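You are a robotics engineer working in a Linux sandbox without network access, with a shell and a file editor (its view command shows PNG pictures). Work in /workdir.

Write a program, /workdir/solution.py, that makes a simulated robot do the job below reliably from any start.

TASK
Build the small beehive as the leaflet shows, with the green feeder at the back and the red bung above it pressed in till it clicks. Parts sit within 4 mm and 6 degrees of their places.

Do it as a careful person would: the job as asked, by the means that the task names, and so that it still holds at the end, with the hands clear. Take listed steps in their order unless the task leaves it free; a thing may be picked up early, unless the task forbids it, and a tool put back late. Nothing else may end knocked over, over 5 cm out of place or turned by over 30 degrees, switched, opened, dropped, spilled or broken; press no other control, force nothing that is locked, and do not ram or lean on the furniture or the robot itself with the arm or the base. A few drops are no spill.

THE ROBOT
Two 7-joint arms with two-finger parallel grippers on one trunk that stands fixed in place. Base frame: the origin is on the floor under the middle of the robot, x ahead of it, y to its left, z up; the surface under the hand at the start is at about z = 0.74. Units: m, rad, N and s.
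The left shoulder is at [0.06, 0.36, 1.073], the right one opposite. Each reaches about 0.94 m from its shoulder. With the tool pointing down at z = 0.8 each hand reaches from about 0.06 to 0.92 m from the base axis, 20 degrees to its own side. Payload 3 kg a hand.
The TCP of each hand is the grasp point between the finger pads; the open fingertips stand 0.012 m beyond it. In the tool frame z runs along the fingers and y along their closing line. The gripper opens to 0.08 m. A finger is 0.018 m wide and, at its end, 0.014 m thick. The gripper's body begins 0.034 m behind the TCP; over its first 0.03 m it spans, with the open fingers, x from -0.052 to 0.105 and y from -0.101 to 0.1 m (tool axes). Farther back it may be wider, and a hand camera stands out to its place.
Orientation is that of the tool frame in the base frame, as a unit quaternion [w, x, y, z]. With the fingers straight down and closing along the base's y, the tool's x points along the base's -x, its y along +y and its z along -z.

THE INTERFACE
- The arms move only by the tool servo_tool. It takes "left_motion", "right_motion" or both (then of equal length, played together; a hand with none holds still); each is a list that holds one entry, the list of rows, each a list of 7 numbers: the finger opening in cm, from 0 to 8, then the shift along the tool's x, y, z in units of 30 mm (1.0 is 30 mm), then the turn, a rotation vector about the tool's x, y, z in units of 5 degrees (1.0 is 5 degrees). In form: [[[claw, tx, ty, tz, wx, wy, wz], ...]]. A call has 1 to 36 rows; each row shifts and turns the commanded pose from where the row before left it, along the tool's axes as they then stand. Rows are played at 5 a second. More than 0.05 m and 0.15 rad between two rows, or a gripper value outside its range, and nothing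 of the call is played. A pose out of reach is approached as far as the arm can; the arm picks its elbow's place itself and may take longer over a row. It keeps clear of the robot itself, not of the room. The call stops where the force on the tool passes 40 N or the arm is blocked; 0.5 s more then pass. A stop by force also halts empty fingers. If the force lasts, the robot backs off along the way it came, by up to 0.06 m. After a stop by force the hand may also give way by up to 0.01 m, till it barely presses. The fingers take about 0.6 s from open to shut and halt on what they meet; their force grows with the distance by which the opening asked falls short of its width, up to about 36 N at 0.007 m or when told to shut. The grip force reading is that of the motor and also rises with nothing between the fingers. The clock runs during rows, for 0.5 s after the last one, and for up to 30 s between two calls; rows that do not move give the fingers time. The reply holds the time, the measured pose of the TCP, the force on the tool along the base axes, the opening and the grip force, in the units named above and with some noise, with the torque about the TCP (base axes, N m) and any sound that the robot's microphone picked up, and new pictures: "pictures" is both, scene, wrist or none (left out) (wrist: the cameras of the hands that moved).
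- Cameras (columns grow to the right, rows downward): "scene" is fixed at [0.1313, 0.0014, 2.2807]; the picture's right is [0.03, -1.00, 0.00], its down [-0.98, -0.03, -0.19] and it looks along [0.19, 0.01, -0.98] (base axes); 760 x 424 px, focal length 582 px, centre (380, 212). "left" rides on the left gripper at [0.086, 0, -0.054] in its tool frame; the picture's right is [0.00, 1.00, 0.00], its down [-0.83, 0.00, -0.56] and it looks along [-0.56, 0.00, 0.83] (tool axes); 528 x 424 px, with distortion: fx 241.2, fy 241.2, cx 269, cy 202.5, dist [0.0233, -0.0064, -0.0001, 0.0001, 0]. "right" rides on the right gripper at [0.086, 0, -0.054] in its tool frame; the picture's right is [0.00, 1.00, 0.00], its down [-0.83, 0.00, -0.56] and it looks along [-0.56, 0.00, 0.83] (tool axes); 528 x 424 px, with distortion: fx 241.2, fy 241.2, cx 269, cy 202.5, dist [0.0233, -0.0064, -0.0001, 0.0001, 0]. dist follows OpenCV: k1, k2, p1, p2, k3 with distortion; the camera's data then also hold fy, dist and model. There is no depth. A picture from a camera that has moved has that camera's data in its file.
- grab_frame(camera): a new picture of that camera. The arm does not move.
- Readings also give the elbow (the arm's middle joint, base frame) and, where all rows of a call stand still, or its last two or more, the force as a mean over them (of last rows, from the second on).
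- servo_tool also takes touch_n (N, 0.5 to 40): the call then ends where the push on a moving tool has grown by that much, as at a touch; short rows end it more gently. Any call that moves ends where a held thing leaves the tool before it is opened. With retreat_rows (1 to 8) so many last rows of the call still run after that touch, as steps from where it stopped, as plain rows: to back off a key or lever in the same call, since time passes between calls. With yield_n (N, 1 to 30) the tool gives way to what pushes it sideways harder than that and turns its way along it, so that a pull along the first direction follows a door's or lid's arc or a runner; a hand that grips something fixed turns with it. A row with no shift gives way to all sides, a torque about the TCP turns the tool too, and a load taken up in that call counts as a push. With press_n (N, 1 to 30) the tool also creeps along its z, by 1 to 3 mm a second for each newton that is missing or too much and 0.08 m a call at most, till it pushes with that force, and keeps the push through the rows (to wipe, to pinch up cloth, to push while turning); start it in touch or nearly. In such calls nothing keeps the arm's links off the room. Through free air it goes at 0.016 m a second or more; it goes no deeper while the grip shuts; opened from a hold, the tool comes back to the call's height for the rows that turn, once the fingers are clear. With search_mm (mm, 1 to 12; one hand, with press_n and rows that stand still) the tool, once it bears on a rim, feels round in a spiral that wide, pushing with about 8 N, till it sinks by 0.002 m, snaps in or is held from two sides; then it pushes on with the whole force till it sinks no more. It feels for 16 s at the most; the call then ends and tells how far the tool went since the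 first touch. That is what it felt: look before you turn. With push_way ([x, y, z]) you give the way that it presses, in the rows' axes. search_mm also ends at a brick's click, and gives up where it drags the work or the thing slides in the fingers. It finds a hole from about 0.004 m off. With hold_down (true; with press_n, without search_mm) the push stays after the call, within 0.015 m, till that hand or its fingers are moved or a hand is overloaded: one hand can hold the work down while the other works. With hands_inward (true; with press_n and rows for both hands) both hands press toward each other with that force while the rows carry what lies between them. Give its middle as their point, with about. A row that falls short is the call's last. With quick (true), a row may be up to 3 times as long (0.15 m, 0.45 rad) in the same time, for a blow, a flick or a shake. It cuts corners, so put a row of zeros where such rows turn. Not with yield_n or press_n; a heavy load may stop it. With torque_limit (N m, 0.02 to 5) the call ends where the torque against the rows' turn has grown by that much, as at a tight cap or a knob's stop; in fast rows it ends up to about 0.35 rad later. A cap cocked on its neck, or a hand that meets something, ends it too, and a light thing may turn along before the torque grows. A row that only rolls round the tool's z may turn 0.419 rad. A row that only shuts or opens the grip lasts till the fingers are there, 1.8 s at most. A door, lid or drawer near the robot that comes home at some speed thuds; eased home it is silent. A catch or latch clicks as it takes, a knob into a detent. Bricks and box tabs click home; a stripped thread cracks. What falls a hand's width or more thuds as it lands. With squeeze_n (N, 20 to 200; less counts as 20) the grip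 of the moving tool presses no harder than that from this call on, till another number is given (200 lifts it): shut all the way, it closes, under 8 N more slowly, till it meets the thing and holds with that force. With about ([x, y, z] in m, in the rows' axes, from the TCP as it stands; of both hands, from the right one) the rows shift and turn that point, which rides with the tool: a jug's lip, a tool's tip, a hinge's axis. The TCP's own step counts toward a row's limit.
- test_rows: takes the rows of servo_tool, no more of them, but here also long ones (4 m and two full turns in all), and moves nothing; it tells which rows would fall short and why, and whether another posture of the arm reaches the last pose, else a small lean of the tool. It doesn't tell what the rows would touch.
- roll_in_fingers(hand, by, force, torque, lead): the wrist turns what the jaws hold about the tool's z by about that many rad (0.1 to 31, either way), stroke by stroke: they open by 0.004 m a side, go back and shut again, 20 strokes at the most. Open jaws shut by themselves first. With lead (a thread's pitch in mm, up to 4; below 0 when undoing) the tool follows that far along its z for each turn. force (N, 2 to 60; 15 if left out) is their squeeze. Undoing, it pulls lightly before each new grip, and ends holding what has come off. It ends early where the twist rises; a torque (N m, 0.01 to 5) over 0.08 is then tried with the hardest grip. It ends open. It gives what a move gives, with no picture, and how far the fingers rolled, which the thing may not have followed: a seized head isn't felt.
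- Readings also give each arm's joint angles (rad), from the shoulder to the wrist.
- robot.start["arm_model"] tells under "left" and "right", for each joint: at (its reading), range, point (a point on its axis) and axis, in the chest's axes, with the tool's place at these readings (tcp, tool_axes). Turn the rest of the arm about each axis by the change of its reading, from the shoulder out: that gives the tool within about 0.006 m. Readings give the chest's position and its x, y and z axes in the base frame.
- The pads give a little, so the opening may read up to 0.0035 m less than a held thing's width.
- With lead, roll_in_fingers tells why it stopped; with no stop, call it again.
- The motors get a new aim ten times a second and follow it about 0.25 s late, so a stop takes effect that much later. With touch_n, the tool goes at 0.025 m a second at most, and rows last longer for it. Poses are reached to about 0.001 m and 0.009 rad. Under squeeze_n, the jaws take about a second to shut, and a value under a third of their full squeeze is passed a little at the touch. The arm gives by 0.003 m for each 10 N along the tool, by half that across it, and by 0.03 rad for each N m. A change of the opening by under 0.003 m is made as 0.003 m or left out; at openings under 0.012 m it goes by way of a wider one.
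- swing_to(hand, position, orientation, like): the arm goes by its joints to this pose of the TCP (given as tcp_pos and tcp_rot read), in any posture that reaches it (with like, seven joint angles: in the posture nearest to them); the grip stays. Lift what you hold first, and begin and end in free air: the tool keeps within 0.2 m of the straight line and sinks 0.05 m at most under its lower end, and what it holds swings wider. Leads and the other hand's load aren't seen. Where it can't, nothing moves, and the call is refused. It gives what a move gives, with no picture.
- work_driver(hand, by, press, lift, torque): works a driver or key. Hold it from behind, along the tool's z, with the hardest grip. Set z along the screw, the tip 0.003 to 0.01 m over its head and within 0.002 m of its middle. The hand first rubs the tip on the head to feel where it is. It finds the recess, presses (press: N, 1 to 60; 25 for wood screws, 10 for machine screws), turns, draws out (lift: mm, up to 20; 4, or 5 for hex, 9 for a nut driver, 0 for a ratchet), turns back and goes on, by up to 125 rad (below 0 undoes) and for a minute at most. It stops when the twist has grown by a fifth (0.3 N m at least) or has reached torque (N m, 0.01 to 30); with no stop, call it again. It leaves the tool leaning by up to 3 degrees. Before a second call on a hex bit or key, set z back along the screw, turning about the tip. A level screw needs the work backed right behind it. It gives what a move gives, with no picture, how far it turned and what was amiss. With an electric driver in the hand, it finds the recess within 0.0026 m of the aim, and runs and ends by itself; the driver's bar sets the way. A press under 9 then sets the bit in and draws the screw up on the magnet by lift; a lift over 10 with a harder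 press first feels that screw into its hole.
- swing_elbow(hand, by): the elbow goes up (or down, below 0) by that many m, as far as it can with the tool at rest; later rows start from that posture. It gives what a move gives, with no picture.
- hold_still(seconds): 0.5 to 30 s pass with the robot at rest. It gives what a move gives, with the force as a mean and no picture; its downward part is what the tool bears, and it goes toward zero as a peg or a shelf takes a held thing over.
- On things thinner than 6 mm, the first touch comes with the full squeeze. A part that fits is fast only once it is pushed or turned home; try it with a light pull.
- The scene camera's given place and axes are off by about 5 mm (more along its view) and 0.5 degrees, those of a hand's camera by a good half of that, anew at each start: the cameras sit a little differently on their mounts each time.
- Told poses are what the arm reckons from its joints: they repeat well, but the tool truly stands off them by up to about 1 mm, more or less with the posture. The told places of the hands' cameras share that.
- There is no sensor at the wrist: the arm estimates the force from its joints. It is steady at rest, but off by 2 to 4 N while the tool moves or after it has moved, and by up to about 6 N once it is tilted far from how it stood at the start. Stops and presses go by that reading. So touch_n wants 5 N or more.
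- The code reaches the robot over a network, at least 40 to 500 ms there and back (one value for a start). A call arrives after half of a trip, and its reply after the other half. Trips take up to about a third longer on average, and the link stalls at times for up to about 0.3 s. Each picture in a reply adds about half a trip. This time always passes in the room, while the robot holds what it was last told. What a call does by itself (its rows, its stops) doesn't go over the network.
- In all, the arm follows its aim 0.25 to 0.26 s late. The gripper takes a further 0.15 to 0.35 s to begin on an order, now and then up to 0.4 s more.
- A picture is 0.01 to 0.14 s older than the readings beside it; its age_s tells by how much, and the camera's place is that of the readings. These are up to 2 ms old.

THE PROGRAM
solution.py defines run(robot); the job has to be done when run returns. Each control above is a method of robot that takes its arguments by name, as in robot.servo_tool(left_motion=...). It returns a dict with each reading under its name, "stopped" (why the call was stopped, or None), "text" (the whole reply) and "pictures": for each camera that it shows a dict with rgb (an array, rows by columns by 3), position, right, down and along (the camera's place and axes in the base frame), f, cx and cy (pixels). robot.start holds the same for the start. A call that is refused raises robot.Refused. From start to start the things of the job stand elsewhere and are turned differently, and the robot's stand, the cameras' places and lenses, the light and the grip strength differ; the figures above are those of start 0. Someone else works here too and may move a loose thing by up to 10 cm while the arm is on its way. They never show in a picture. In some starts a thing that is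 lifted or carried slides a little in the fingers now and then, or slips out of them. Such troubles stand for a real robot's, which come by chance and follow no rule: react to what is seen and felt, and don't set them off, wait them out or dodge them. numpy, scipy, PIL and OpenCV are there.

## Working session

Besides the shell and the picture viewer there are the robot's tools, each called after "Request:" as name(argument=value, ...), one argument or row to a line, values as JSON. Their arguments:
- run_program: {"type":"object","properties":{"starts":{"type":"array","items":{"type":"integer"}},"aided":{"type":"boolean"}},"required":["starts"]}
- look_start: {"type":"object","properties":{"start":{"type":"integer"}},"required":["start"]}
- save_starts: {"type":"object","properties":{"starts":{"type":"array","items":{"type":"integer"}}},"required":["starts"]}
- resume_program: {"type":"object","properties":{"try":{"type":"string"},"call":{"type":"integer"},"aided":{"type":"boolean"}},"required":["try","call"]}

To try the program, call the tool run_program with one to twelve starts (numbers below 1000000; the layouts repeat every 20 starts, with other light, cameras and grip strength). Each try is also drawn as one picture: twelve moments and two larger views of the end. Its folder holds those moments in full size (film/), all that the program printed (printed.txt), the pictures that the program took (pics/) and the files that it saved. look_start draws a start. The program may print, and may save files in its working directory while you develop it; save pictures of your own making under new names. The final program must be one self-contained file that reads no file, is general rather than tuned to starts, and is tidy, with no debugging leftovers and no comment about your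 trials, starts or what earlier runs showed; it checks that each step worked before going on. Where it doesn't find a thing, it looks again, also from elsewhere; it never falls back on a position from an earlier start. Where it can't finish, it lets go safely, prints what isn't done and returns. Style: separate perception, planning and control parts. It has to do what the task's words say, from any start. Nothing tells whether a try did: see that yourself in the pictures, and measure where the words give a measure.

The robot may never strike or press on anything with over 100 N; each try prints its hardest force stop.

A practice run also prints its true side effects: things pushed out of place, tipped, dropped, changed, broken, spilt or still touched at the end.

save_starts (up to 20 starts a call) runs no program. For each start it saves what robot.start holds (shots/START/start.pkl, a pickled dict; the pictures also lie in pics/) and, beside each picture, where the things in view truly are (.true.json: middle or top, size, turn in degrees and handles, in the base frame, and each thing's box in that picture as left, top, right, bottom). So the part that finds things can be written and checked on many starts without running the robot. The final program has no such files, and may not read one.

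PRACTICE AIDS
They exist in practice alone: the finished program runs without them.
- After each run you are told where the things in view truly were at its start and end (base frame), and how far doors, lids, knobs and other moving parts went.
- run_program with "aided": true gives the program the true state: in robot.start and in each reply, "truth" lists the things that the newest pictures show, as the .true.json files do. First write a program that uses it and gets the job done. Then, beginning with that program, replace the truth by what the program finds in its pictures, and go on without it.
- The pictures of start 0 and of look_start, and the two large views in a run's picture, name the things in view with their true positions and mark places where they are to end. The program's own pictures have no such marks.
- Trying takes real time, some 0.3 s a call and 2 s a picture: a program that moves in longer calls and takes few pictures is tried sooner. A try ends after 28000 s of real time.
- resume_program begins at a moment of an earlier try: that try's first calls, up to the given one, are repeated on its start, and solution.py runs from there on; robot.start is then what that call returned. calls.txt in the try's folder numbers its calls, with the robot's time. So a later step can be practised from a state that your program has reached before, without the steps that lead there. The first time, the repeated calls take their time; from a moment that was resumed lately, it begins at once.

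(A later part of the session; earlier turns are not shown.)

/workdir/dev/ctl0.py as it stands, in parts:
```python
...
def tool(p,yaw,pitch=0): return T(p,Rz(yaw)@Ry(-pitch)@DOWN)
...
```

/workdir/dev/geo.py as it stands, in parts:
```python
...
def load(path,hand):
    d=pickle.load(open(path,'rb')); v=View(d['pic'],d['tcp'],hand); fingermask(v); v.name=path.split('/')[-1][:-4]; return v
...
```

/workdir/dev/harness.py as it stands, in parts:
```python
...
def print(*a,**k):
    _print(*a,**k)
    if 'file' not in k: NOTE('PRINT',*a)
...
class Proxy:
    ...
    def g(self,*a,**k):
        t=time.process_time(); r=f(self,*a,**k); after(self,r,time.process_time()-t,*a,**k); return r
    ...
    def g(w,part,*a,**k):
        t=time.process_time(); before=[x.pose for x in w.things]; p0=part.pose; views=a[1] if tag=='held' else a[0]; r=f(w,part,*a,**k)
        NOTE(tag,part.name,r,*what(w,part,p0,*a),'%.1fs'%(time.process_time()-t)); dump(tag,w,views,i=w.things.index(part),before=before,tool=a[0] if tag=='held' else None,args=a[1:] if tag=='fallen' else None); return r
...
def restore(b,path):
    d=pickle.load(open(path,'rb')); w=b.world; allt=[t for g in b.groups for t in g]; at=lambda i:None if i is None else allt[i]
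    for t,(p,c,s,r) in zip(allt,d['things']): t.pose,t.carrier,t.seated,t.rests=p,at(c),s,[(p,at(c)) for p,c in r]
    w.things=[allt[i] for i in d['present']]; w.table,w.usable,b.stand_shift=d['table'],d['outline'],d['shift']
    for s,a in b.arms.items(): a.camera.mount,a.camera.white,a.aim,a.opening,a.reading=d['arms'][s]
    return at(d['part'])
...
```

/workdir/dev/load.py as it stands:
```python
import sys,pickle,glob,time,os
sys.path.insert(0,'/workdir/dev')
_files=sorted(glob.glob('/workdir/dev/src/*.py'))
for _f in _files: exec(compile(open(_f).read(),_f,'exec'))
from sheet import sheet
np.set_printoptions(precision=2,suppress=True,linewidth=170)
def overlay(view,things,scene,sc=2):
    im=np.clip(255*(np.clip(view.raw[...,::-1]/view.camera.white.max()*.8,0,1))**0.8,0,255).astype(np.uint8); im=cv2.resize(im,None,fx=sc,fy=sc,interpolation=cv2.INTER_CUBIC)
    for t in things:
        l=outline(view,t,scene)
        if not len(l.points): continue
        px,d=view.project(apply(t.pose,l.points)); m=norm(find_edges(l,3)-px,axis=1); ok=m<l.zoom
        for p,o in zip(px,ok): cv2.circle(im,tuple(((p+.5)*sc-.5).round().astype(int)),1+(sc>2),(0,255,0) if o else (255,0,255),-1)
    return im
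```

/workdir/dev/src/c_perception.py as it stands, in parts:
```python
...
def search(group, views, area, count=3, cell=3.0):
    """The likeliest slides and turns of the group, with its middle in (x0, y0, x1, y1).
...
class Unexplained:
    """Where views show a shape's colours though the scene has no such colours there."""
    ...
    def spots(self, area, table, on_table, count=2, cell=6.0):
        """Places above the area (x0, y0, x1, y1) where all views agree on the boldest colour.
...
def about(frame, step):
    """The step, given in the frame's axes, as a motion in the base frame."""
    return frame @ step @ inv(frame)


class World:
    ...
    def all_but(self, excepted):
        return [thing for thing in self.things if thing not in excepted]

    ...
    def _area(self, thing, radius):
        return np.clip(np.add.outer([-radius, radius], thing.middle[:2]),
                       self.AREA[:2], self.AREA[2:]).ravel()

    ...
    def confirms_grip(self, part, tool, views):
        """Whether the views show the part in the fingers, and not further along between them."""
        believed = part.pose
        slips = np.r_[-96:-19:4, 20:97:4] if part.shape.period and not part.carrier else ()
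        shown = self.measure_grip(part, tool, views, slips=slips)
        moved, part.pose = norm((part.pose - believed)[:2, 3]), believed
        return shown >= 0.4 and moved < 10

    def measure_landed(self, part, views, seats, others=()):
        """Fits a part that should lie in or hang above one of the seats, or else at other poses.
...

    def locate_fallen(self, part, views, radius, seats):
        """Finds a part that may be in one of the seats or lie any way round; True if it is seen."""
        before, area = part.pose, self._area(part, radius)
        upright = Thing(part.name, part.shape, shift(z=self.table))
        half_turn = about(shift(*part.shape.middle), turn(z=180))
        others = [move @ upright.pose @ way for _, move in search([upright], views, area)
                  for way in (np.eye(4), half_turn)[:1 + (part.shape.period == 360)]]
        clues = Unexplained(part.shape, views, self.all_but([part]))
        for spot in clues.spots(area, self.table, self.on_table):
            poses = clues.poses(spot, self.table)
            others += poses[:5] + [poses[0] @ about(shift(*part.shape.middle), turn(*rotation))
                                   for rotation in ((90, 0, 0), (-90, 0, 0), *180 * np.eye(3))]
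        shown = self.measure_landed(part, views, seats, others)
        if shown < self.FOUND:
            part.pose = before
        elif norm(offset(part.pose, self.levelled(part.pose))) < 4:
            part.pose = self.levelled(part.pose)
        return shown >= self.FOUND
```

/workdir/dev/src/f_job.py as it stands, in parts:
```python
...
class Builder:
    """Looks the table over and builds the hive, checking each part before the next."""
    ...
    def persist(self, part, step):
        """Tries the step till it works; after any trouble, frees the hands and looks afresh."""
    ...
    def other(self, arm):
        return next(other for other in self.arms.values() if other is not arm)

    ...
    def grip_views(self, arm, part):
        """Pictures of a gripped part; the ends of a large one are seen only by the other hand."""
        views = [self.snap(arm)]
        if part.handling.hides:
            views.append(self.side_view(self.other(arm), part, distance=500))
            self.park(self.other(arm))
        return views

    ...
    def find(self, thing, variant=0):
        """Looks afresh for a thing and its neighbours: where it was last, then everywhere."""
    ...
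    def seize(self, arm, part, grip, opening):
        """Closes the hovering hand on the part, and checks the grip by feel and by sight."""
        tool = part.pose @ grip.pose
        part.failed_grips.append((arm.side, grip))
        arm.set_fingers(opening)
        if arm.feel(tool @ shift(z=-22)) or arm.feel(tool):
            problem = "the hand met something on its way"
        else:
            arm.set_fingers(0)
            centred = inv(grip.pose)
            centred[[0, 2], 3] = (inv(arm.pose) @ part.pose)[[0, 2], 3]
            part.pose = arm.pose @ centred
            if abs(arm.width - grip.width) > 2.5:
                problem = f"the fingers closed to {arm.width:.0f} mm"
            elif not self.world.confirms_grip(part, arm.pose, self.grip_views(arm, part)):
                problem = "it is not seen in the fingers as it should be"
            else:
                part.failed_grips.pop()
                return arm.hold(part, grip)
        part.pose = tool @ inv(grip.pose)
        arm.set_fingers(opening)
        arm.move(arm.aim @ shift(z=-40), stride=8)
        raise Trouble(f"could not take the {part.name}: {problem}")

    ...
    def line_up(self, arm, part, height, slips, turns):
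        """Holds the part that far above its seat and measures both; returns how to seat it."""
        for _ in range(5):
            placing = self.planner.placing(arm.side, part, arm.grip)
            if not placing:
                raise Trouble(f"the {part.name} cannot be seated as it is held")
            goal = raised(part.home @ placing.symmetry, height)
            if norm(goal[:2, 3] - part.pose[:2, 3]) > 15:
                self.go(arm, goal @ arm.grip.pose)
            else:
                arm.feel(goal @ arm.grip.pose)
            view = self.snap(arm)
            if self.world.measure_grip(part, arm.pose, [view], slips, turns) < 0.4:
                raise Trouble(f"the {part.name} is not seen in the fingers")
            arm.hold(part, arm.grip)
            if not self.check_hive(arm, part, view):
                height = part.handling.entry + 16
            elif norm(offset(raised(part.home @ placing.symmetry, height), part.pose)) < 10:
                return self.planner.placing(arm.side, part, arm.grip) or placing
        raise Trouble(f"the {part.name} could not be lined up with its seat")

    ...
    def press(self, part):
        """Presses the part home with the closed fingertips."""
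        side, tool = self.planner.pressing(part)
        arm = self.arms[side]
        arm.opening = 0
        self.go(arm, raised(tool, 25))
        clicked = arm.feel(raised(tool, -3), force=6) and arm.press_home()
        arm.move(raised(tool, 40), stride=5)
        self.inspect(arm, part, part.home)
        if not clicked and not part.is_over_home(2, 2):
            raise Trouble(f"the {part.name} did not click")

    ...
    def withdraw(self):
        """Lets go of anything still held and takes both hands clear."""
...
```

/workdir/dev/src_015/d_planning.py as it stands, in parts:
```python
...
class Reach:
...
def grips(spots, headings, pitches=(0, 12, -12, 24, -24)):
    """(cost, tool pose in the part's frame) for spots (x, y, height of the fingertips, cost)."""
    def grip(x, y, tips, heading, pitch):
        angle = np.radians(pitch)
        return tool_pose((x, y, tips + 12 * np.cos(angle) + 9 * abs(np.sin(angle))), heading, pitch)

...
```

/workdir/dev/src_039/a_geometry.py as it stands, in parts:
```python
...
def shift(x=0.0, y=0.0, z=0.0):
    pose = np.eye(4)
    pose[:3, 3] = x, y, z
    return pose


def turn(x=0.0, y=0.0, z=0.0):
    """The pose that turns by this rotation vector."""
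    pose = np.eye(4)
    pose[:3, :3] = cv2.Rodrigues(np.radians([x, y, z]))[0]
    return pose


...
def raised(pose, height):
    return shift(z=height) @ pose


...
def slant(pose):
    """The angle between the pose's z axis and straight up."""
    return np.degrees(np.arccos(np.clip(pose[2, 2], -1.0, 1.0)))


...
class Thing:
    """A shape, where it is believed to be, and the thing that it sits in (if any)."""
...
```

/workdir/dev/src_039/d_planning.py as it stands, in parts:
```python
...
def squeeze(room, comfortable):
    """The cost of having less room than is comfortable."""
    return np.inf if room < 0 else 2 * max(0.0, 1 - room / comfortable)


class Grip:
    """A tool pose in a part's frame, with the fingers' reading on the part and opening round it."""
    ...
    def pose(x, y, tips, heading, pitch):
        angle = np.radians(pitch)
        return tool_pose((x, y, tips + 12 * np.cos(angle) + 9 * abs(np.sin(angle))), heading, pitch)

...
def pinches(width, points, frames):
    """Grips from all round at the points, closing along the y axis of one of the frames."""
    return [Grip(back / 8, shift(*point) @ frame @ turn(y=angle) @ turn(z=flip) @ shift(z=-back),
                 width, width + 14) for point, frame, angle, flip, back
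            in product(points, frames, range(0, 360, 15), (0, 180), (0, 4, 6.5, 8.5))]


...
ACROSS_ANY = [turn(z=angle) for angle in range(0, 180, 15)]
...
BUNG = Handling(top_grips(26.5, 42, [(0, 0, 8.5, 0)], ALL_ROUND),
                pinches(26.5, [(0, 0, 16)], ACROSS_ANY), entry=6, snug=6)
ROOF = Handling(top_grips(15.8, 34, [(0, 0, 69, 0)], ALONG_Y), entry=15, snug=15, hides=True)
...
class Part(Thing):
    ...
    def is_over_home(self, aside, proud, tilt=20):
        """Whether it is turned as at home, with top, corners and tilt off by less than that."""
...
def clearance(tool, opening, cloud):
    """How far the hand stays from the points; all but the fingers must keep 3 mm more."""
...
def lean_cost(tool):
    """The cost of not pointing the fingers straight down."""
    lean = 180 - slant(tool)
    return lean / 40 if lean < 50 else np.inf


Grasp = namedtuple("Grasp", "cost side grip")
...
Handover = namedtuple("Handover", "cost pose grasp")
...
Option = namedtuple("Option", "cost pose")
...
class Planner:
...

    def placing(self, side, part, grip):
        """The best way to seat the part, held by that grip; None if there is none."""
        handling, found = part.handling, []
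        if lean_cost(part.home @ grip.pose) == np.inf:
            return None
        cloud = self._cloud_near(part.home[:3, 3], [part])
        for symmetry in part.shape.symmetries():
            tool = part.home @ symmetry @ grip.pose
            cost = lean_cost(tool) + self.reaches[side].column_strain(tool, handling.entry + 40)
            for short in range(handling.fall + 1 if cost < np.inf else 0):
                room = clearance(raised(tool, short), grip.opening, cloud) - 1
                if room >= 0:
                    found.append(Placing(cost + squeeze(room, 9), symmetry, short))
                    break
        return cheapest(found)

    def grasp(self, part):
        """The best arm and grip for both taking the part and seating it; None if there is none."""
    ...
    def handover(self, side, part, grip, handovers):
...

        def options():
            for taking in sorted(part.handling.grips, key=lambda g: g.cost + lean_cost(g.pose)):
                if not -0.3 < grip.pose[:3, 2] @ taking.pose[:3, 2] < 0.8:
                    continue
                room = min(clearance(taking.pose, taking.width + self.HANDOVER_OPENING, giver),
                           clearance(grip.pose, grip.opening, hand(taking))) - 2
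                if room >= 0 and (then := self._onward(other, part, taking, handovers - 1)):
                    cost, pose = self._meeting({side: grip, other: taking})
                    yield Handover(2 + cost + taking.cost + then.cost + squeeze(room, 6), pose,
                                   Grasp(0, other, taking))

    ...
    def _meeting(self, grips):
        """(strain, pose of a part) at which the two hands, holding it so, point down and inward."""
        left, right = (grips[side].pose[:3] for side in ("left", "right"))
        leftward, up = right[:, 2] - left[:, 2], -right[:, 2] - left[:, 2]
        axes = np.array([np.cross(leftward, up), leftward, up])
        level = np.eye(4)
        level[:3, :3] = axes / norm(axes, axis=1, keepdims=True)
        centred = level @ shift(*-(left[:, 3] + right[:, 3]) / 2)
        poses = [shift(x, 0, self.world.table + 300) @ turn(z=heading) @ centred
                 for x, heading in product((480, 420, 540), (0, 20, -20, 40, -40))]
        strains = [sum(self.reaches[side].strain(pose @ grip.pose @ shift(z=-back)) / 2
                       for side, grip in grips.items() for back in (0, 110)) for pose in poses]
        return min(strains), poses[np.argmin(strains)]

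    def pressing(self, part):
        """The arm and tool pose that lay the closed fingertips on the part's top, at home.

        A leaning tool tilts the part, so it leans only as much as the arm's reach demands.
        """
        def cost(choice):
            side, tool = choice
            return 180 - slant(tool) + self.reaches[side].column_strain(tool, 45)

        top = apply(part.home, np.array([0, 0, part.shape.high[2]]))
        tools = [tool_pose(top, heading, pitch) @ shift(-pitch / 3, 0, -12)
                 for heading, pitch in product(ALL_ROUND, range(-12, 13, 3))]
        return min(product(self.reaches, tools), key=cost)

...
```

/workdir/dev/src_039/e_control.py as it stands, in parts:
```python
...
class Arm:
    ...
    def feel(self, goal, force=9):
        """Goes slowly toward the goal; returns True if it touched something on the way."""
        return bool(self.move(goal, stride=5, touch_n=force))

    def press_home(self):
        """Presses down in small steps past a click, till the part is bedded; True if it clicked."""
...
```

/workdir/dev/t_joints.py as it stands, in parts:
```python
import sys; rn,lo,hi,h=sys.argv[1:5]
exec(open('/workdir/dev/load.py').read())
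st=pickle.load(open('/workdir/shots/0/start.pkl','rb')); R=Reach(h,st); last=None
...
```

```bash
cd /workdir/dev; cat > t_room.py <<'E'
exec(open('/workdir/dev/t_out.py').read().split('ims=[]')[0])
import collections; R=collections.defaultdict(list)
for run in _a:
  for f in sorted(glob.glob(run+'/d/*_state_install.pkl')):
    b=Builder(Rb); part=restore(b,f); P=b.planner
    if slant(part.pose)>10 or not (g:=P.grasp(part)): continue
    ok=[]
    for dz in np.arange(0,6,.5):
        gr=Grip(0,shift(z=-dz)@g.grip.pose,g.grip.width,g.grip.opening)
        if not P.placing(g.side,part,gr): break
    pl=P.placing(g.side,part,g.grip)
    R[part.name].append((dz,pl.short))
for k,v in R.items(): print(k,sorted(collections.Counter((float(a),b) for a,b in v).items()))
E
python t_room.py ../runs/042* ../runs/039* ../runs/034*; grep -E "bung" ../runs/042_start307/log.txt | cut -c1-150; ls ../runs/042_start3*/d | grep state_install | tr '\n' ' '
```

```text
entrance block [((1.5, 0), 5), ((2.0, 0), 11)]
body [((5.5, 0), 17)]
feeder [((4.0, 17), 13), ((4.5, 16), 4)]
comb frame [((4.0, 17), 13), ((4.5, 16), 1), ((5.5, 0), 54), ((5.5, 1), 1), ((5.5, 8), 2)]
crown board [((5.5, 0), 19)]
bung [((0.5, 0), 2), ((1.0, 0), 3), ((1.5, 0), 3), ((2.0, 0), 11)]
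queen cage [((1.5, 0), 3), ((2.0, 0), 14)]
roof [((5.5, 0), 19)]
286  556 plan bung ('right', 1.9, array([ 0. ,  0. , 20.5]), 0) 0.4s
289  565 locate bung True 0.9 [ 446.4 -447.   749.3] 0.0 0.0s
296  576 held bung 0.8 [-0.3  0.  -0.2  0.  -0.2 -0. ] 0.0s
301  588 held bung 0.75 [-0.4 -0.  -0.3 -0.  -0.1 -0. ] 0.0s
303  591   lowered bung [ 0.  -1.  -6.6 -0.1 -0.2 -0.1] 0
304  591 held bung 0.83 [ 0.1 -0.   0.1 -0.  -0.1  0. ] 0.0s
310  596 hive floor 0.88 [ 0.2 -0.1 -0.2  0.  -0.  -0. ] bung [623.7 -27.2 903.9] 0.8s
310  596 landed bung 0.93 [ 0.1 -0.   5.2 -0.4  0.1 -0.1] 0.1s
327  620 hive floor 0.87 [-0.2  0.7 -0.3  0.1  0.1  0.1] bung [623.9 -27.4 898.5] 0.8s
327  620 landed bung 0.93 [ 0.4 -0.2 -0.  -0.1  0.2 -0. ] 0.1s
343  652 hive floor 0.88 [-0.7 -0.7  0.2 -0.1  0.1 -0.1] bung [623.7 -27.1 898.6] 0.5s
354  668 hive floor 0.88 [ 0.5  0.2 -0.1 -0.  -0.1  0.1] bung [623.9 -27.1 898.5] 0.9s
356  672 hive floor 0.92 [-0.4 -0.1  0.1 -0.   0.   0.1] bung [623.9 -26.9 898.6] 0.4s
386  723 hive floor 0.85 [-0.2 -0.2  0.  -0.  -0.  -0. ] bung [624.2 -27.  898.7] 0.7s
036_state_install.pkl 062_state_install.pkl 094_state_install.pkl 119_state_install.pkl 138_state_install.pkl 155_state_install.pkl 180_state_install.pkl 204_state_install.pkl 228_state_install.pkl 253_state_install.pkl 286_state_install.pkl 327_state_install.pkl 354_state_install.pkl 034_state_install.pkl 060_state_install.pkl 092_state_install.pkl 117_state_install.pkl 143_state_install.pkl 163_state_install.pkl 190_state_install.pkl 216_state_install.pkl 240_state_install.pkl 273_state_install.pkl 318_state_install.pkl 344_state_install.pkl 
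```

```bash
cd /workdir/dev; python - <<'E'
p='src/d_planning.py'; s=open(p).read()
s=s.replace('''                pinches(26.5, [(0, 0, 16)], ACROSS_ANY), entry=6, snug=6)''','''                pinches(26.5, [(0, 0, 16), (0, 0, 11)], ACROSS_ANY), entry=6, snug=6, fall=3)''')
s=s.replace('''    def placing(self, side, part, grip):
        """The best way to seat the part, held by that grip; None if there is none."""
''','''    def placing(self, side, part, grip, slack=0):
        """The best way to seat the part, held by that grip; None if there is none.

        If the fingers need it, the part may be let go higher than it should by the slack.
        """
''')
s=s.replace('''range(handling.fall + 1 if cost < np.inf else 0)''','''range(handling.fall + slack + 1 if cost < np.inf else 0)''')
old=s[s.index('        def options():\n            for taking'):s.index('                room = min(clearance(taking.pose')]
new='''        def awkwardness(taking):
            """The hands must neither point the same way nor straight at each other."""
            alike = grip.pose[:3, 2] @ taking.pose[:3, 2]
            return (taking.cost + lean_cost(taking.pose) + 4 * max(0.0, -0.3 - alike)
                    if -0.93 < alike < 0.8 else np.inf)

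        def options():
            for taking in sorted(part.handling.grips, key=awkwardness):
                if awkwardness(taking) == np.inf:
                    break
'''
s=s.replace(old,new)
s=s.replace('''                    yield Handover(2 + cost + taking.cost + then.cost + squeeze(room, 6), pose,
                                   Grasp(0, other, taking))''','''                    yield Handover(2 + cost + awkwardness(taking) + then.cost + squeeze(room, 6),
                                   pose, Grasp(0, other, taking))''')
open(p,'w').write(s)
p='src/f_job.py'; s=open(p).read()
s=s.replace('''            placing = self.planner.placing(arm.side, part, arm.grip)
            if not placing:''','''            placing = self.planner.placing(arm.side, part, arm.grip, slack=4)
            if not placing:''')
s=s.replace('''return self.planner.placing(arm.side, part, arm.grip) or placing''','''return self.planner.placing(arm.side, part, arm.grip, slack=4) or placing''')
open(p,'w').write(s)
p='src/c_perception.py'; s=open(p).read()
old=s[s.index('        half_turn = about(shift(*part.shape.middle), turn(z=180))\n        others'):s.index('        clues = Unexplained(')]
new='''        mistakable = {360: [(0, 0, 180)], 180: [], 0: [(180, 0, 0)]}[part.shape.period]
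        others = [move @ upright.pose @ about(shift(*part.shape.middle), turn(*rotation))
                  for _, move in search([upright], views, area)
                  for rotation in [(0, 0, 0), *mistakable]]
'''
s=s.replace(old,new)
open(p,'w').write(s)
E
grep -n "period=" src/b_shapes.py | cut -c1-140
cat > resume_other.py <<'E'
# resumes a run made without the harness, with the world model of another run of the same start; dev/plan2: "run call count"
def _run(robot):
    r=dict(robot.r.hold_still(seconds=0.5)); run,n,count=open('/workdir/dev/plan2').read().split()
    f=glob.glob('/workdir/runs/%s/d/%03d_state_*.pkl'%(run,int(n)))[0]; d=pickle.load(open(f,'rb'))
    robot.start=dict(r,arm_model=d['model']); b=Builder(robot); part=restore(b,f)
    for a in b.arms.values(): a.reading=r; a.aim=a.pose; a.opening=a.width
    try:
        i=b.parts.index(part); b.find(part)
        for p in b.parts[i:i+int(count)]: b.persist(p,b.install)
        print('done')
    except Trouble as t: print('Stopped',t)
    b.withdraw()
E
cp resume_other.py resume.py; echo "042_start307 286 1" > plan2; grep -n -B1 -A8 "" ../runs/040_start312/calls.txt | sed -n 268,300p | cut -d: -f2 | tr '\n' ';'
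```

```text
22:    return Shape(solids, period=360)
83:                  cone(7.5, 7.5, 4, 5.62, "hole", *CAGE_HOLE)], period=360)
88:                  cone(11.6, 11.6, 40.8, 55.6, "yellow")], period=0)
93:                  cone(14, 12, 18.4, 20.2, "crimson")], period=0)
104:    return Shape([box(-25, 25, -25, 25, 0, 30, "pine"), cone(8, 8, 28, 30.02, "dark")], period=90)
268 613.7 s servo_tool;269 614.0 s grab_frame;270 615.7 s servo_tool;271 616.8 s servo_tool;272 619.2 s servo_tool;273 620.9 s servo_tool;274 621.2 s grab_frame;275 621.7 s grab_frame;276 625.7 s servo_tool;277 626.8 s swing_elbow;278 627.9 s swing_elbow;279 631.8 s servo_tool;280 632.1 s grab_frame;281 633.9 s servo_tool;282 635.0 s servo_tool;283 640.2 s servo_tool;284 642.2 s servo_tool;285 644.2 s servo_tool;286 645.2 s servo_tool;287 645.6 s grab_frame;288 648.0 s servo_tool;289 652.2 s servo_tool;290 656.7 s servo_tool;291 658.8 s servo_tool;292 661.0 s servo_tool;293 665.9 s servo_tool;294 667.0 s swing_elbow;295 668.1 s swing_elbow;296 668.5 s grab_frame;297 673.0 s servo_tool;298 674.1 s swing_elbow;299 675.3 s swing_elbow;300 675.6 s grab_frame;
```

Request:
resume_program(
  try="runs/040_start307",
  call=264,
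  aided=true,
)

```text
start 307: the program ran to its end; ended at 645 s after 76 calls; force stops 0; side effects: none; picture: runs/043_start307/film.png
truly, at the start (base frame, m): hive floor middle [0.537, -0.002, 0.767], turned -87.0 degrees; entrance block middle [0.439, 0.398, 0.748], turned -96.0 degrees; hive body middle [0.795, 0.126, 0.796], turned 158.0 degrees; comb frame middle [0.408, 0.269, 0.793], turned -2.0 degrees; comb frame middle [0.407, 0.235, 0.793], turned -2.0 degrees; comb frame middle [0.405, 0.167, 0.793], turned -2.0 degrees; comb frame middle [0.404, 0.133, 0.793], turned -2.0 degrees; frame feeder middle [0.406, 0.201, 0.793], turned -2.0 degrees; crown board middle [0.411, -0.233, 0.751], turned 2.0 degrees; queen cage middle [0.519, -0.445, 0.767], turned -27.0 degrees; hive roof middle [0.611, -0.279, 0.782], turned -4.0 degrees; feed bung middle [0.446, -0.447, 0.75], turned 163.0 degrees; frame stand middle [0.406, 0.201, 0.789], turned -2.0 degrees; cage block middle [0.47, -0.375, 0.755], turned -90.0 degrees
truly, at the end (base frame, m): hive floor middle [0.538, -0.002, 0.767], turned -87.0 degrees; entrance block middle [0.46, -0.006, 0.776], turned -87.0 degrees; hive body middle [0.555, -0.001, 0.84], turned 93.0 degrees; comb frame middle [0.555, -0.002, 0.844], turned -87.0 degrees; crown board middle [0.556, -0.001, 0.9], turned -87.0 degrees; queen cage middle [0.519, -0.445, 0.767], turned -27.0 degrees; hive roof middle [0.611, -0.279, 0.782], turned -4.0 degrees; feed bung middle [0.625, -0.028, 0.899], turned -144.0 degrees; cage block middle [0.47, -0.375, 0.755], turned -90.0 degrees
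done
```

```bash
cd /workdir/dev; grep -v short ../runs/043_start307/log.txt | cut -c1-170; python t_joints.py 043_start307 20 50 left | cut -c1-140;  python t_joints.py 043_start307 20 50 right | cut -c1-140; cd ../runs; python - <<'E'
import cv2,numpy as np,glob,os
F=sorted(glob.glob('043_start307/pics/*.png'))[-12:]
ims=[]
for f in F:
    im=cv2.imread(f); cv2.putText(im,os.path.basename(f)[:-4],(5,30),0,1,(0,255,255),2); ims.append(cv2.resize(im,(370,297),interpolation=cv2.INTER_AREA))
cv2.imwrite('/workdir/v/a.png',np.vstack([np.hstack(ims[i:i+4]) for i in range(0,12,4)]))
E
```

```text
  8  516 locate roof True 0.75 [ 611.5 -278.1  780. ] 176.4 0.1s
  8  516 locate queen cage True 0.81 [ 519.2 -444.6  766.8] -0.0 0.1s
  8  516 locate cage block True 0.85 [ 470.3 -374.6  754. ] -0.1 0.1s
  8  516 landed bung 0.9 [   2.9 -596.9 -128.1  -76.6  161.5    0. ] 1.7s
  8  516 fallen bung True [ 351.7 -557.8  748.3] 179 3.4s
  8  516 plan bung ('right', 8.5, array([0. , 0. , 4.5]), 180) 1.9s
 11  530 locate bung True 0.86 [ 352.6 -557.7  748.3] -158.5 0.1s
 18  542 held bung 0.78 [-1.1 -0.  -0.4 -0.   0.   0. ] 0.0s
 24  558 held bung 0.6 [-1.5 -0.3 -1.4  0.   0.4 -0. ] 0.1s
 31  569 held bung 0.44 [-0.1 -0.1 -0.1  0.  -0.   0. ] 0.0s
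 42  591 held bung 0.86 [-0.6 -0.4  0.3  0.   0.1 -0. ] 0.0s
 42  591 hive floor 0.78 [ 0.5 -0.8  0.5 -0.   0.1 -0.1] entrance block [460.3  -5.7 775.8] 0.4s
 44  594   lowered bung [ 1.8 -0.2 -4.9  0.1 -0.1  0. ] 0
 45  594 held bung 0.85 [-0.4 -0.1  0.5  0.   0.1  0. ] 0.0s
 52  603 hive floor 0.89 [ 0.2 -0.5 -0.3 -0.1 -0.   0.1] bung [624.1 -28.  903.8] 0.8s
 52  603 landed bung 0.92 [-0.   0.2  4.6 -0.  -0.5  0.2] 0.1s
 64  625   stop right None [0.6241, -0.0278, 0.9226] [-3.6, -3.9, 15.6] ['heard: snap']
 72  636 hive floor 0.86 [ 0.3  2.1  0.   0.  -0.  -0. ] bung [625.8 -28.4 898.8] 0.8s
 72  636 landed bung 0.93 [ 0.3  0.1 -0.1  0.2  0.  -0.1] 0.1s
 72  636 PRINT done
 75  645 END real 140
20 servo [ 349.  580. 1079.] lean 0 hd -0 str 349 [-0.269, -0.625, -0.347, 2.611, -0.218, 1.133, -0.463] 0.0
22 servo [ 467.   90. 1058.] lean 78 hd -50 str 262 [0.075, -0.377, 0.456, 2.724, 2.539, 0.744, -2.581] 0.0
27 servo [ 522.   22. 1041.] lean 78 hd -50 str 348 [0.045, -0.061, 0.539, 2.456, 2.67, 0.681, -2.794] 0.0
28 servo [ 536.    7. 1037.] lean 78 hd -50 str 369 [0.051, 0.012, 0.546, 2.386, 2.695, 0.658, -2.843] 0.0
38 servo [624. -27. 957.] lean 24 hd -147 str 573 [1.501, 0.74, -0.972, 1.766, 0.267, 0.789, -2.028] 0.3
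41 servo [624. -27. 933.] lean 24 hd -147 str 570 [0.871, 0.52, -0.225, 1.772, -0.422, 0.771, -1.6] 0.3
43 servo [624. -28. 923.] lean 24 hd -132 str 593 [0.895, 0.59, -0.246, 1.667, -0.358, 0.913, -1.395] 0.2
48 servo [613. -41. 955.] lean 24 hd -132 str 596 [0.911, 0.541, -0.232, 1.653, -0.363, 0.981, -1.389] 0.3
49 servo [ 614.  -41. 1036.] lean 24 hd -132 str 611 [0.906, 0.454, -0.216, 1.576, -0.358, 1.134, -1.443] 0.3
[[-2.86234, 2.86234], [-1.72788, 1.72788], [-2.86234, 2.86234], [0.10472, 3.03687], [-2.86234, 2.86234], [-0.57596, 3.12414], [-3.64774, 2.0
20 servo [ 352. -557.  953.] lean 1 hd 6 str 276 [-0.187, -0.456, -0.461, 2.838, -0.272, 0.721, -0.515] 0.0
21 servo [ 545.   -7. 1040.] lean 78 hd 40 str 566 [0.38, 0.511, -0.113, 1.714, 1.189, 1.789, -0.747] 0.0
34 servo [ 570.  -37. 1048.] lean 78 hd 40 str 585 [0.328, 0.552, -0.127, 1.627, 1.162, 1.859, -0.733] 0.0
35 servo [ 615.  -90. 1064.] lean 78 hd 40 str 623 [0.23, 0.644, -0.141, 1.442, 1.138, 1.983, -0.691] 0.0
36 servo [ 349. -580. 1080.] lean 0 hd 0 str 351 [-0.141, -0.653, -0.459, 2.602, -0.297, 1.155, -0.396] 0.0
[[-2.86234, 2.86234], [-1.72788, 1.72788], [-2.86234, 2.86234], [0.10472, 3.03687], [-2.86234, 2.86234], [-0.57596, 3.12414], [-3.64774, 2.0
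```

View /workdir/v/a.png

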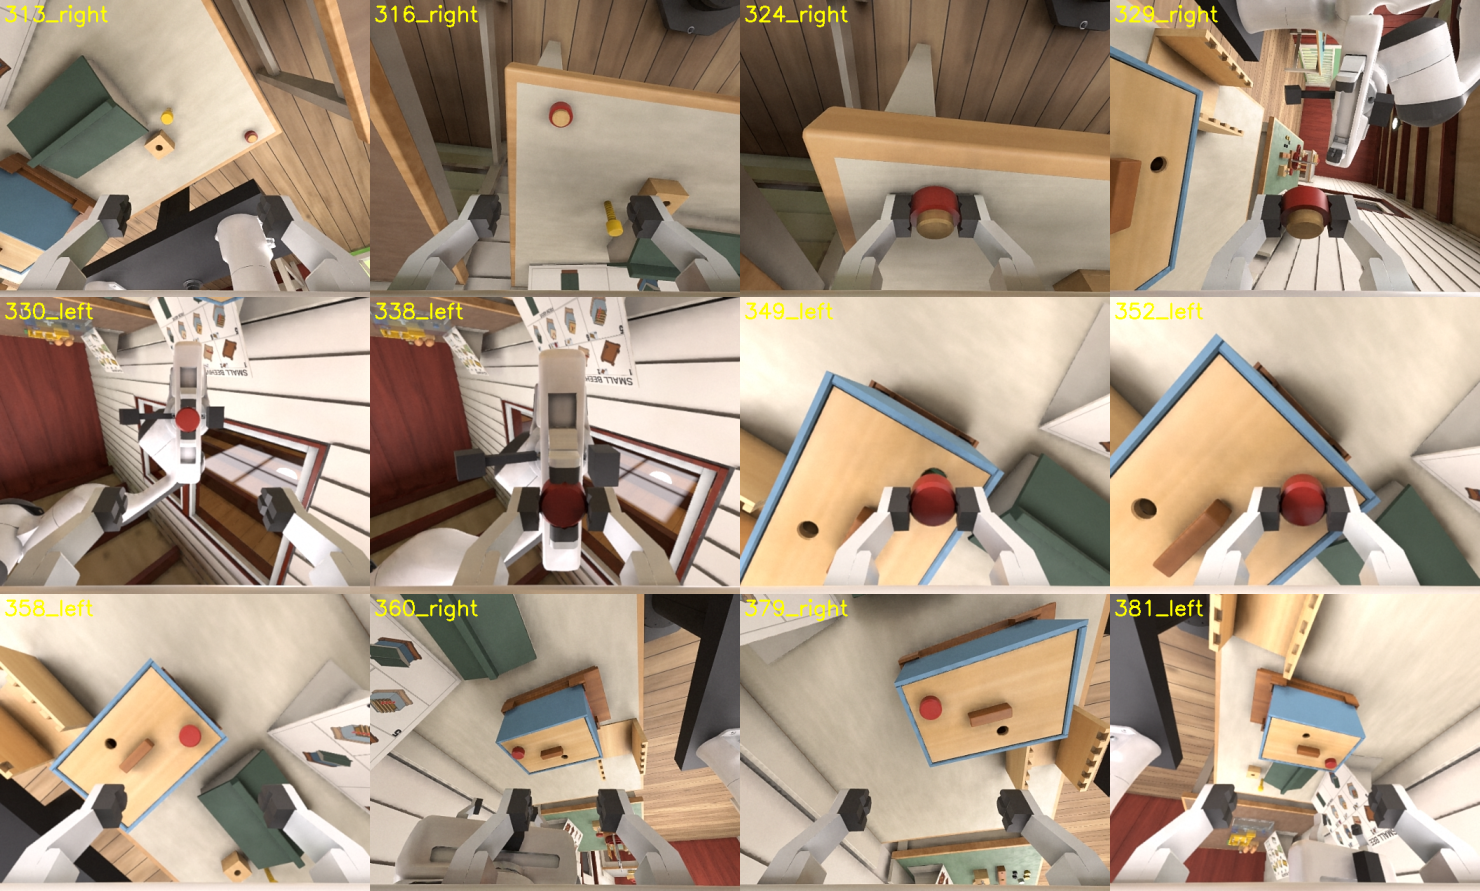

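```bash
cd /workdir/dev; python - <<'E'
p='src/d_planning.py'; s=open(p).read()
old=s[s.index('        poses = [shift(x, 0, self.world.table + 300)'):s.index('    def pressing(')]
new='''        options = []
        for x, heading in product((480, 420, 540), (0, 20, -20, 40, -40)):
            pose = shift(x, 0, self.world.table + 320) @ turn(z=heading) @ centred
            strain = sum(self.reaches[side].strain(pose @ grip.pose @ shift(z=-back)) / 2
                         for side, grip in grips.items() for back in (0, 110))
            options.append(Option(strain + abs(heading) / 60, pose))
        return min(options, key=by_cost)

'''
s=s.replace(old,new)
s=s.replace('''        """(strain, pose of a part) at which the two hands, holding it so, point down and inward."""''','''        """The easiest pose of a part at which two hands, holding it so, point down and inward."""''')
open(p,'w').write(s)
p='src/f_job.py'; s=open(p).read()
s=s.replace('''            elif not self.world.confirms_grip(part, arm.pose, self.grip_views(arm, part)):''','''            elif not (self.other(arm).held
                      or self.world.confirms_grip(part, arm.pose, self.grip_views(arm, part))):''')
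s=s.replace('''        clicked = arm.feel(raised(tool, -3), force=6) and arm.press_home()
''','''        touched = arm.feel(raised(tool, -3), force=6)
        was_home = arm.pose[2, 3] < tool[2, 3] + 2.5
        clicked = touched and arm.press_home()
''')
s=s.replace('''        if not clicked and not part.is_over_home(2, 2):''','''        if not (clicked or was_home and part.is_over_home(2, 2)):''')
s=s.replace('''        """Presses the part home with the closed fingertips."""''','''        """Presses the part with the closed fingertips; it must click, unless it was home before."""''')
open(p,'w').write(s)
p='src/c_perception.py'; s=open(p).read()
old=s[s.index('    def locate_fallen('):s.index('        shown = self.measure_landed(part, views, seats, others)')]
new='''    def locate_fallen(self, part, views, radius, seats):
        """Finds a part that may be in one of the seats or lie any way round; True if it is seen."""
        def turned(poses, rotations):
            return [pose @ about(shift(*part.shape.middle), turn(*rotation))
                    for pose, rotation in product(poses, rotations)]

        before, area = part.pose, self._area(part, radius)
        upright = Thing(part.name, part.shape, shift(z=self.table))
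        others = [move @ upright.pose for _, move in search([upright], views, area)]
        if part.shape.period == 360:
            others += turned(others, [(0, 0, 180)])
        elif not part.shape.period:
            others += turned([*others, *(raised(seat, 6) for seat in seats)], [(180, 0, 0)])
        clues = Unexplained(part.shape, views, self.all_but([part]))
        for spot in clues.spots(area, self.table, self.on_table):
            poses = clues.poses(spot, self.table)
            others += poses[:5] + turned(poses[:1], [(90, 0, 0), (-90, 0, 0), *180 * np.eye(3)])
'''
s=s.replace(old,new)
open(p,'w').write(s)
E
python - <<'E'
# heights of the first touch when pressing, against the planned tool height
import pickle,glob,re,numpy as np
for run in sorted(glob.glob('/workdir/runs/0[34]*')):
    try: H={h[0]:h[2] for h in pickle.load(open(run+'/hist.pkl','rb'))}; L=open(run+'/log.txt').read()
    except Exception: continue
    for m in re.finditer(r'(?m)^ *(\d+) +\d+ +stop (\w+).*snap',L):
        n,h=int(m[1]),m[2]; k=n
        while k>n-25 and not H[k].get('stopped'): k-=1
        e=n
        while H[e+1][h+'_contact_force'][2]>H[e][h+'_contact_force'][2]-8 and e<n+12: e+=1
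        print('%.1f/%.1f'%(1000*H[k][h+'_tcp_pos'][2],1000*H[e][h+'_tcp_pos'][2]),end=' ')
E
```

```text
927.4/921.1 926.3/920.9 926.0/920.5 927.1/921.4 926.7/921.0 926.2/920.7 926.2/920.5 927.0/921.4 928.0/922.3 926.5/920.6 927.6/921.9 925.0/920.1 926.8/921.2 926.2/921.3 925.7/920.8 927.0/921.7 926.5/921.6 925.9/920.8 926.6/921.2 926.8/921.7 926.3/921.4 
```

Request:
resume_program(
  try="runs/040_start307",
  call=312,
  aided=true,
)

```text
start 307: the program ran to its end; ended at 939 s after 144 calls; force stops 2, the hardest at 42 N; side effects: none; picture: runs/044_start307/film.png
truly, at the start (base frame, m): hive floor middle [0.537, -0.002, 0.767], turned -87.0 degrees; entrance block middle [0.439, 0.398, 0.748], turned -96.0 degrees; hive body middle [0.795, 0.126, 0.796], turned 158.0 degrees; comb frame middle [0.408, 0.269, 0.793], turned -2.0 degrees; comb frame middle [0.407, 0.235, 0.793], turned -2.0 degrees; comb frame middle [0.405, 0.167, 0.793], turned -2.0 degrees; comb frame middle [0.404, 0.133, 0.793], turned -2.0 degrees; frame feeder middle [0.406, 0.201, 0.793], turned -2.0 degrees; crown board middle [0.411, -0.233, 0.751], turned 2.0 degrees; queen cage middle [0.519, -0.445, 0.767], turned -27.0 degrees; hive roof middle [0.611, -0.279, 0.782], turned -4.0 degrees; feed bung middle [0.446, -0.447, 0.75], turned 163.0 degrees; frame stand middle [0.406, 0.201, 0.789], turned -2.0 degrees; cage block middle [0.47, -0.375, 0.755], turned -90.0 degrees
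truly, at the end (base frame, m): hive floor middle [0.538, -0.002, 0.767], turned -87.0 degrees; entrance block middle [0.461, -0.006, 0.776], turned -87.0 degrees; hive body middle [0.556, -0.001, 0.84], turned 93.0 degrees; comb frame middle [0.556, -0.001, 0.844], turned -87.0 degrees; crown board middle [0.557, -0.001, 0.9], turned -87.0 degrees; queen cage middle [0.519, -0.445, 0.767], turned -27.0 degrees; hive roof middle [0.611, -0.279, 0.782], turned -4.0 degrees; feed bung middle [0.627, -0.027, 0.899], turned -102.0 degrees; cage block middle [0.47, -0.375, 0.755], turned -90.0 degrees
Trouble: the bung is not where it was.
Trouble: the bung is not where it was.
Trouble: the bung did not click.
Trouble: the bung did not click.
done
```

```bash
cd /workdir; ls runs | tail -8; cat runs/044_start307/log.txt | cut -c1-220 | head -150; ls dev
```

```text
040_start318
040_start319
041_start307
041_start312
042_start307
042_start312
043_start307
044_start307
  7  604   short ['right hand out of reach, approached as far as the arm can: row 1']
  8  605   short ['right hand out of reach, approached as far as the arm can: row 1']
  9  605 locate roof True 0.75 [ 611.5 -278.1  780.1] 176.4 0.2s
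  9  605 locate queen cage True 0.8 [ 519.1 -444.7  766.8] -0.0 0.1s
  9  605 locate cage block True 0.87 [ 470.3 -374.6  754. ] -0.1 0.1s
  9  605 landed bung 0.62 [ 120.5 -287.9   43.5 -111.     8.5    1.4] 1.5s
  9  605 fallen bung True [ 394.9 -226.8  927.7] 111 3.6s
  9  605 plan bung ('right', 8.4, array([-3.7, -6.4,  6.7]), 120) 17.1s
 11  632   short ['right hand out of reach, approached as far as the arm can: row 1']
 12  632 locate bung False 0.0 [ 394.9 -226.8  927.7] -77.7 0.2s
 12  632 PRINT Trouble: the bung is not where it was.
 18  646   short ['right hand out of reach, approached as far as the arm can: row 1']
 19  647   short ['right hand out of reach, approached as far as the arm can: row 1']
 20  647 locate cage block True 0.87 [ 470.7 -374.9  753.7] 0.1 0.1s
 20  647 landed bung 0.77 [34.9  9.6 44.9  8.2 85.8  5.3] 1.8s
 20  647 fallen bung True [579.2 -38.3 934. ] 86 3.5s
 20  647 plan bung ('right', 4.8, array([-2.7,  0.7, 18.8]), 45) 44.3s
 22  680 locate bung False 0.0 [579.2 -38.3 934. ] -113.9 0.1s
 22  680 PRINT Trouble: the bung is not where it was.
 28  695 locate floor True 0.92 [538.5  -2.4 767. ] -87.0 1.0s
 28  695 landed bung 0.92 [-0.7  1.1  2.   0.8  4.6 -0.1] 4.7s
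 28  695 fallen bung True [627.1 -27.6 900.3] 5 6.5s
 42  724   stop right stopped in row 2 (right hand): the force on the tool passed its limit at 42 N (the readings are from after the stop) [0.6284, -0.0261, 0.9274] [-0.4, -0.9, 2.2] []
 47  731 hive floor 0.83 [-0.1  0.4  0.2  0.   0.1 -0. ] bung [627.5 -27.3 898.7] 0.8s
 47  731 landed bung 0.79 [-0.   1.2  2.   0.8  1.5 -0.1] 0.7s
 47  731 PRINT Trouble: the bung did not click.
 54  748 locate floor True 0.88 [538.3  -1.6 767.3] -87.0 1.2s
 54  748 landed bung 0.8 [ 0.2  1.4  2.2  2.2  1.1 -0.1] 4.3s
 54  748 fallen bung True [627.6 -27.4 900.7] 2 6.0s
 68  775   stop right stopped in row 3 (right hand): the force on the tool passed its limit at 42 N (the readings are from after the stop) [0.6281, -0.0258, 0.9273] [-1.3, -1.4, 3.6] []
 73  782 hive floor 0.85 [ 0.4  1.  -0.   0.1 -0.  -0. ] bung [628.9 -27.3 898.7] 0.8s
 73  782 landed bung 0.77 [ 0.3  2.3  1.7  0.4  1.4 -0.1] 0.7s
 73  782 PRINT Trouble: the bung did not click.
 80  799 locate floor True 0.8 [538.3  -1.9 767. ] -87.0 1.2s
 80  799 landed bung 0.8 [  0.7  -2.2  26.2 -68.3 164.9  -0.1] 4.2s
 80  799 fallen bung True [628.8 -27.5 904.3] 178 5.9s
 80  799 plan bung ('right', 10.2, array([0. , 0. , 2.5]), 180) 3.8s
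 82  812 locate bung True 0.84 [629.2 -28.3 904.6] -87.0 17.0s
 89  840 held bung 0.74 [-2.2  0.   1.4 -0.  -0.   0. ] 0.0s
 95  856 held bung 0.63 [-1.3 -0.2 -0.5  0.   0.   0. ] 0.2s
108  882   short ['left hand out of reach, approached as far as the arm can: row 1']
110  884 held bung 0.84 [-1.4 -0.5 -0.2  0.   0.1 -0. ] 0.0s
110  884 hive floor 0.77 [-0.8 -0.8  0.4  0.2  0.  -0.2] entrance block [461.3  -5.4 775.6] 0.4s
112  888   lowered bung [ 2.   0.1 -4.8 -0.1 -0.1  0.2] 0
113  888 held bung 0.88 [-0.2 -0.   0.3 -0.  -0.  -0. ] 0.0s
120  896 hive floor 0.92 [ 0.1 -1.4 -0.1 -0.2 -0.   0.3] bung [625.2 -27.  903.7] 0.8s
120  896 landed bung 0.92 [-0.1  0.2  5.1 -0.2 -0.4  0.1] 0.1s
122  905   short ['left hand out of reach, approached as far as the arm can: row 1']
133  920   stop right None [0.6257, -0.0269, 0.9213] [-4.4, -4.2, 18.0] ['heard: snap']
141  931 hive floor 0.87 [ 0.5  2.5  0.1  0.1 -0.  -0.1] bung [627.1 -27.5 898.9] 0.8s
141  931 landed bung 0.93 [ 0.2 -0.  -0.6 -0.  -0.2  0. ] 0.1s
141  931 PRINT done
143  939 END real 429
X.pkl
__pycache__
build.sh
col.pkl
colstat.py
ctl0.py
dims.py
dump.py
dump_old.py
exp0.py
fallen.py
faults.py
geo.py
grade.py
harness.py
layouts.py
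lib0.py
load.py
load_old.py
margins.py
mkstate.py
models.py
mont.py
new.pkl
new2.pkl
old.pkl
ov.py
plan
plan2
refit.py
resid.py
resume.py
resume_bung.py
resume_other.py
resume_part.py
seq.py
sheet.py
slide.pkl
slide2.pkl
slips.py
slips2.py
sol_harness.py
src
src_015
src_018
src_020
src_034
src_039
t_all.py
t_bung.py
t_cage.py
t_col.py
t_dbg.py
t_dbg2.py
t_ent.py
t_gaps.py
t_held.py
t_hist.py
t_hole.py
t_inhand.py
t_joints.py
t_leaf.py
t_moved.py
t_nom.py
t_out.py
t_own.py
t_pad.py
t_plan.py
t_press.py
t_random.py
t_refind.py
t_room.py
t_shoved.py
t_slide.py
t_slide2.py
t_slide3.py
t_slide4.py
t_slide4b.py
t_slide4o.py
t_slide5.py
t_survey.py
t_table.py
t_tilt.py
t_tip.py
t_view.py
t_wind.py
truth.py
variant
zoom.py
```

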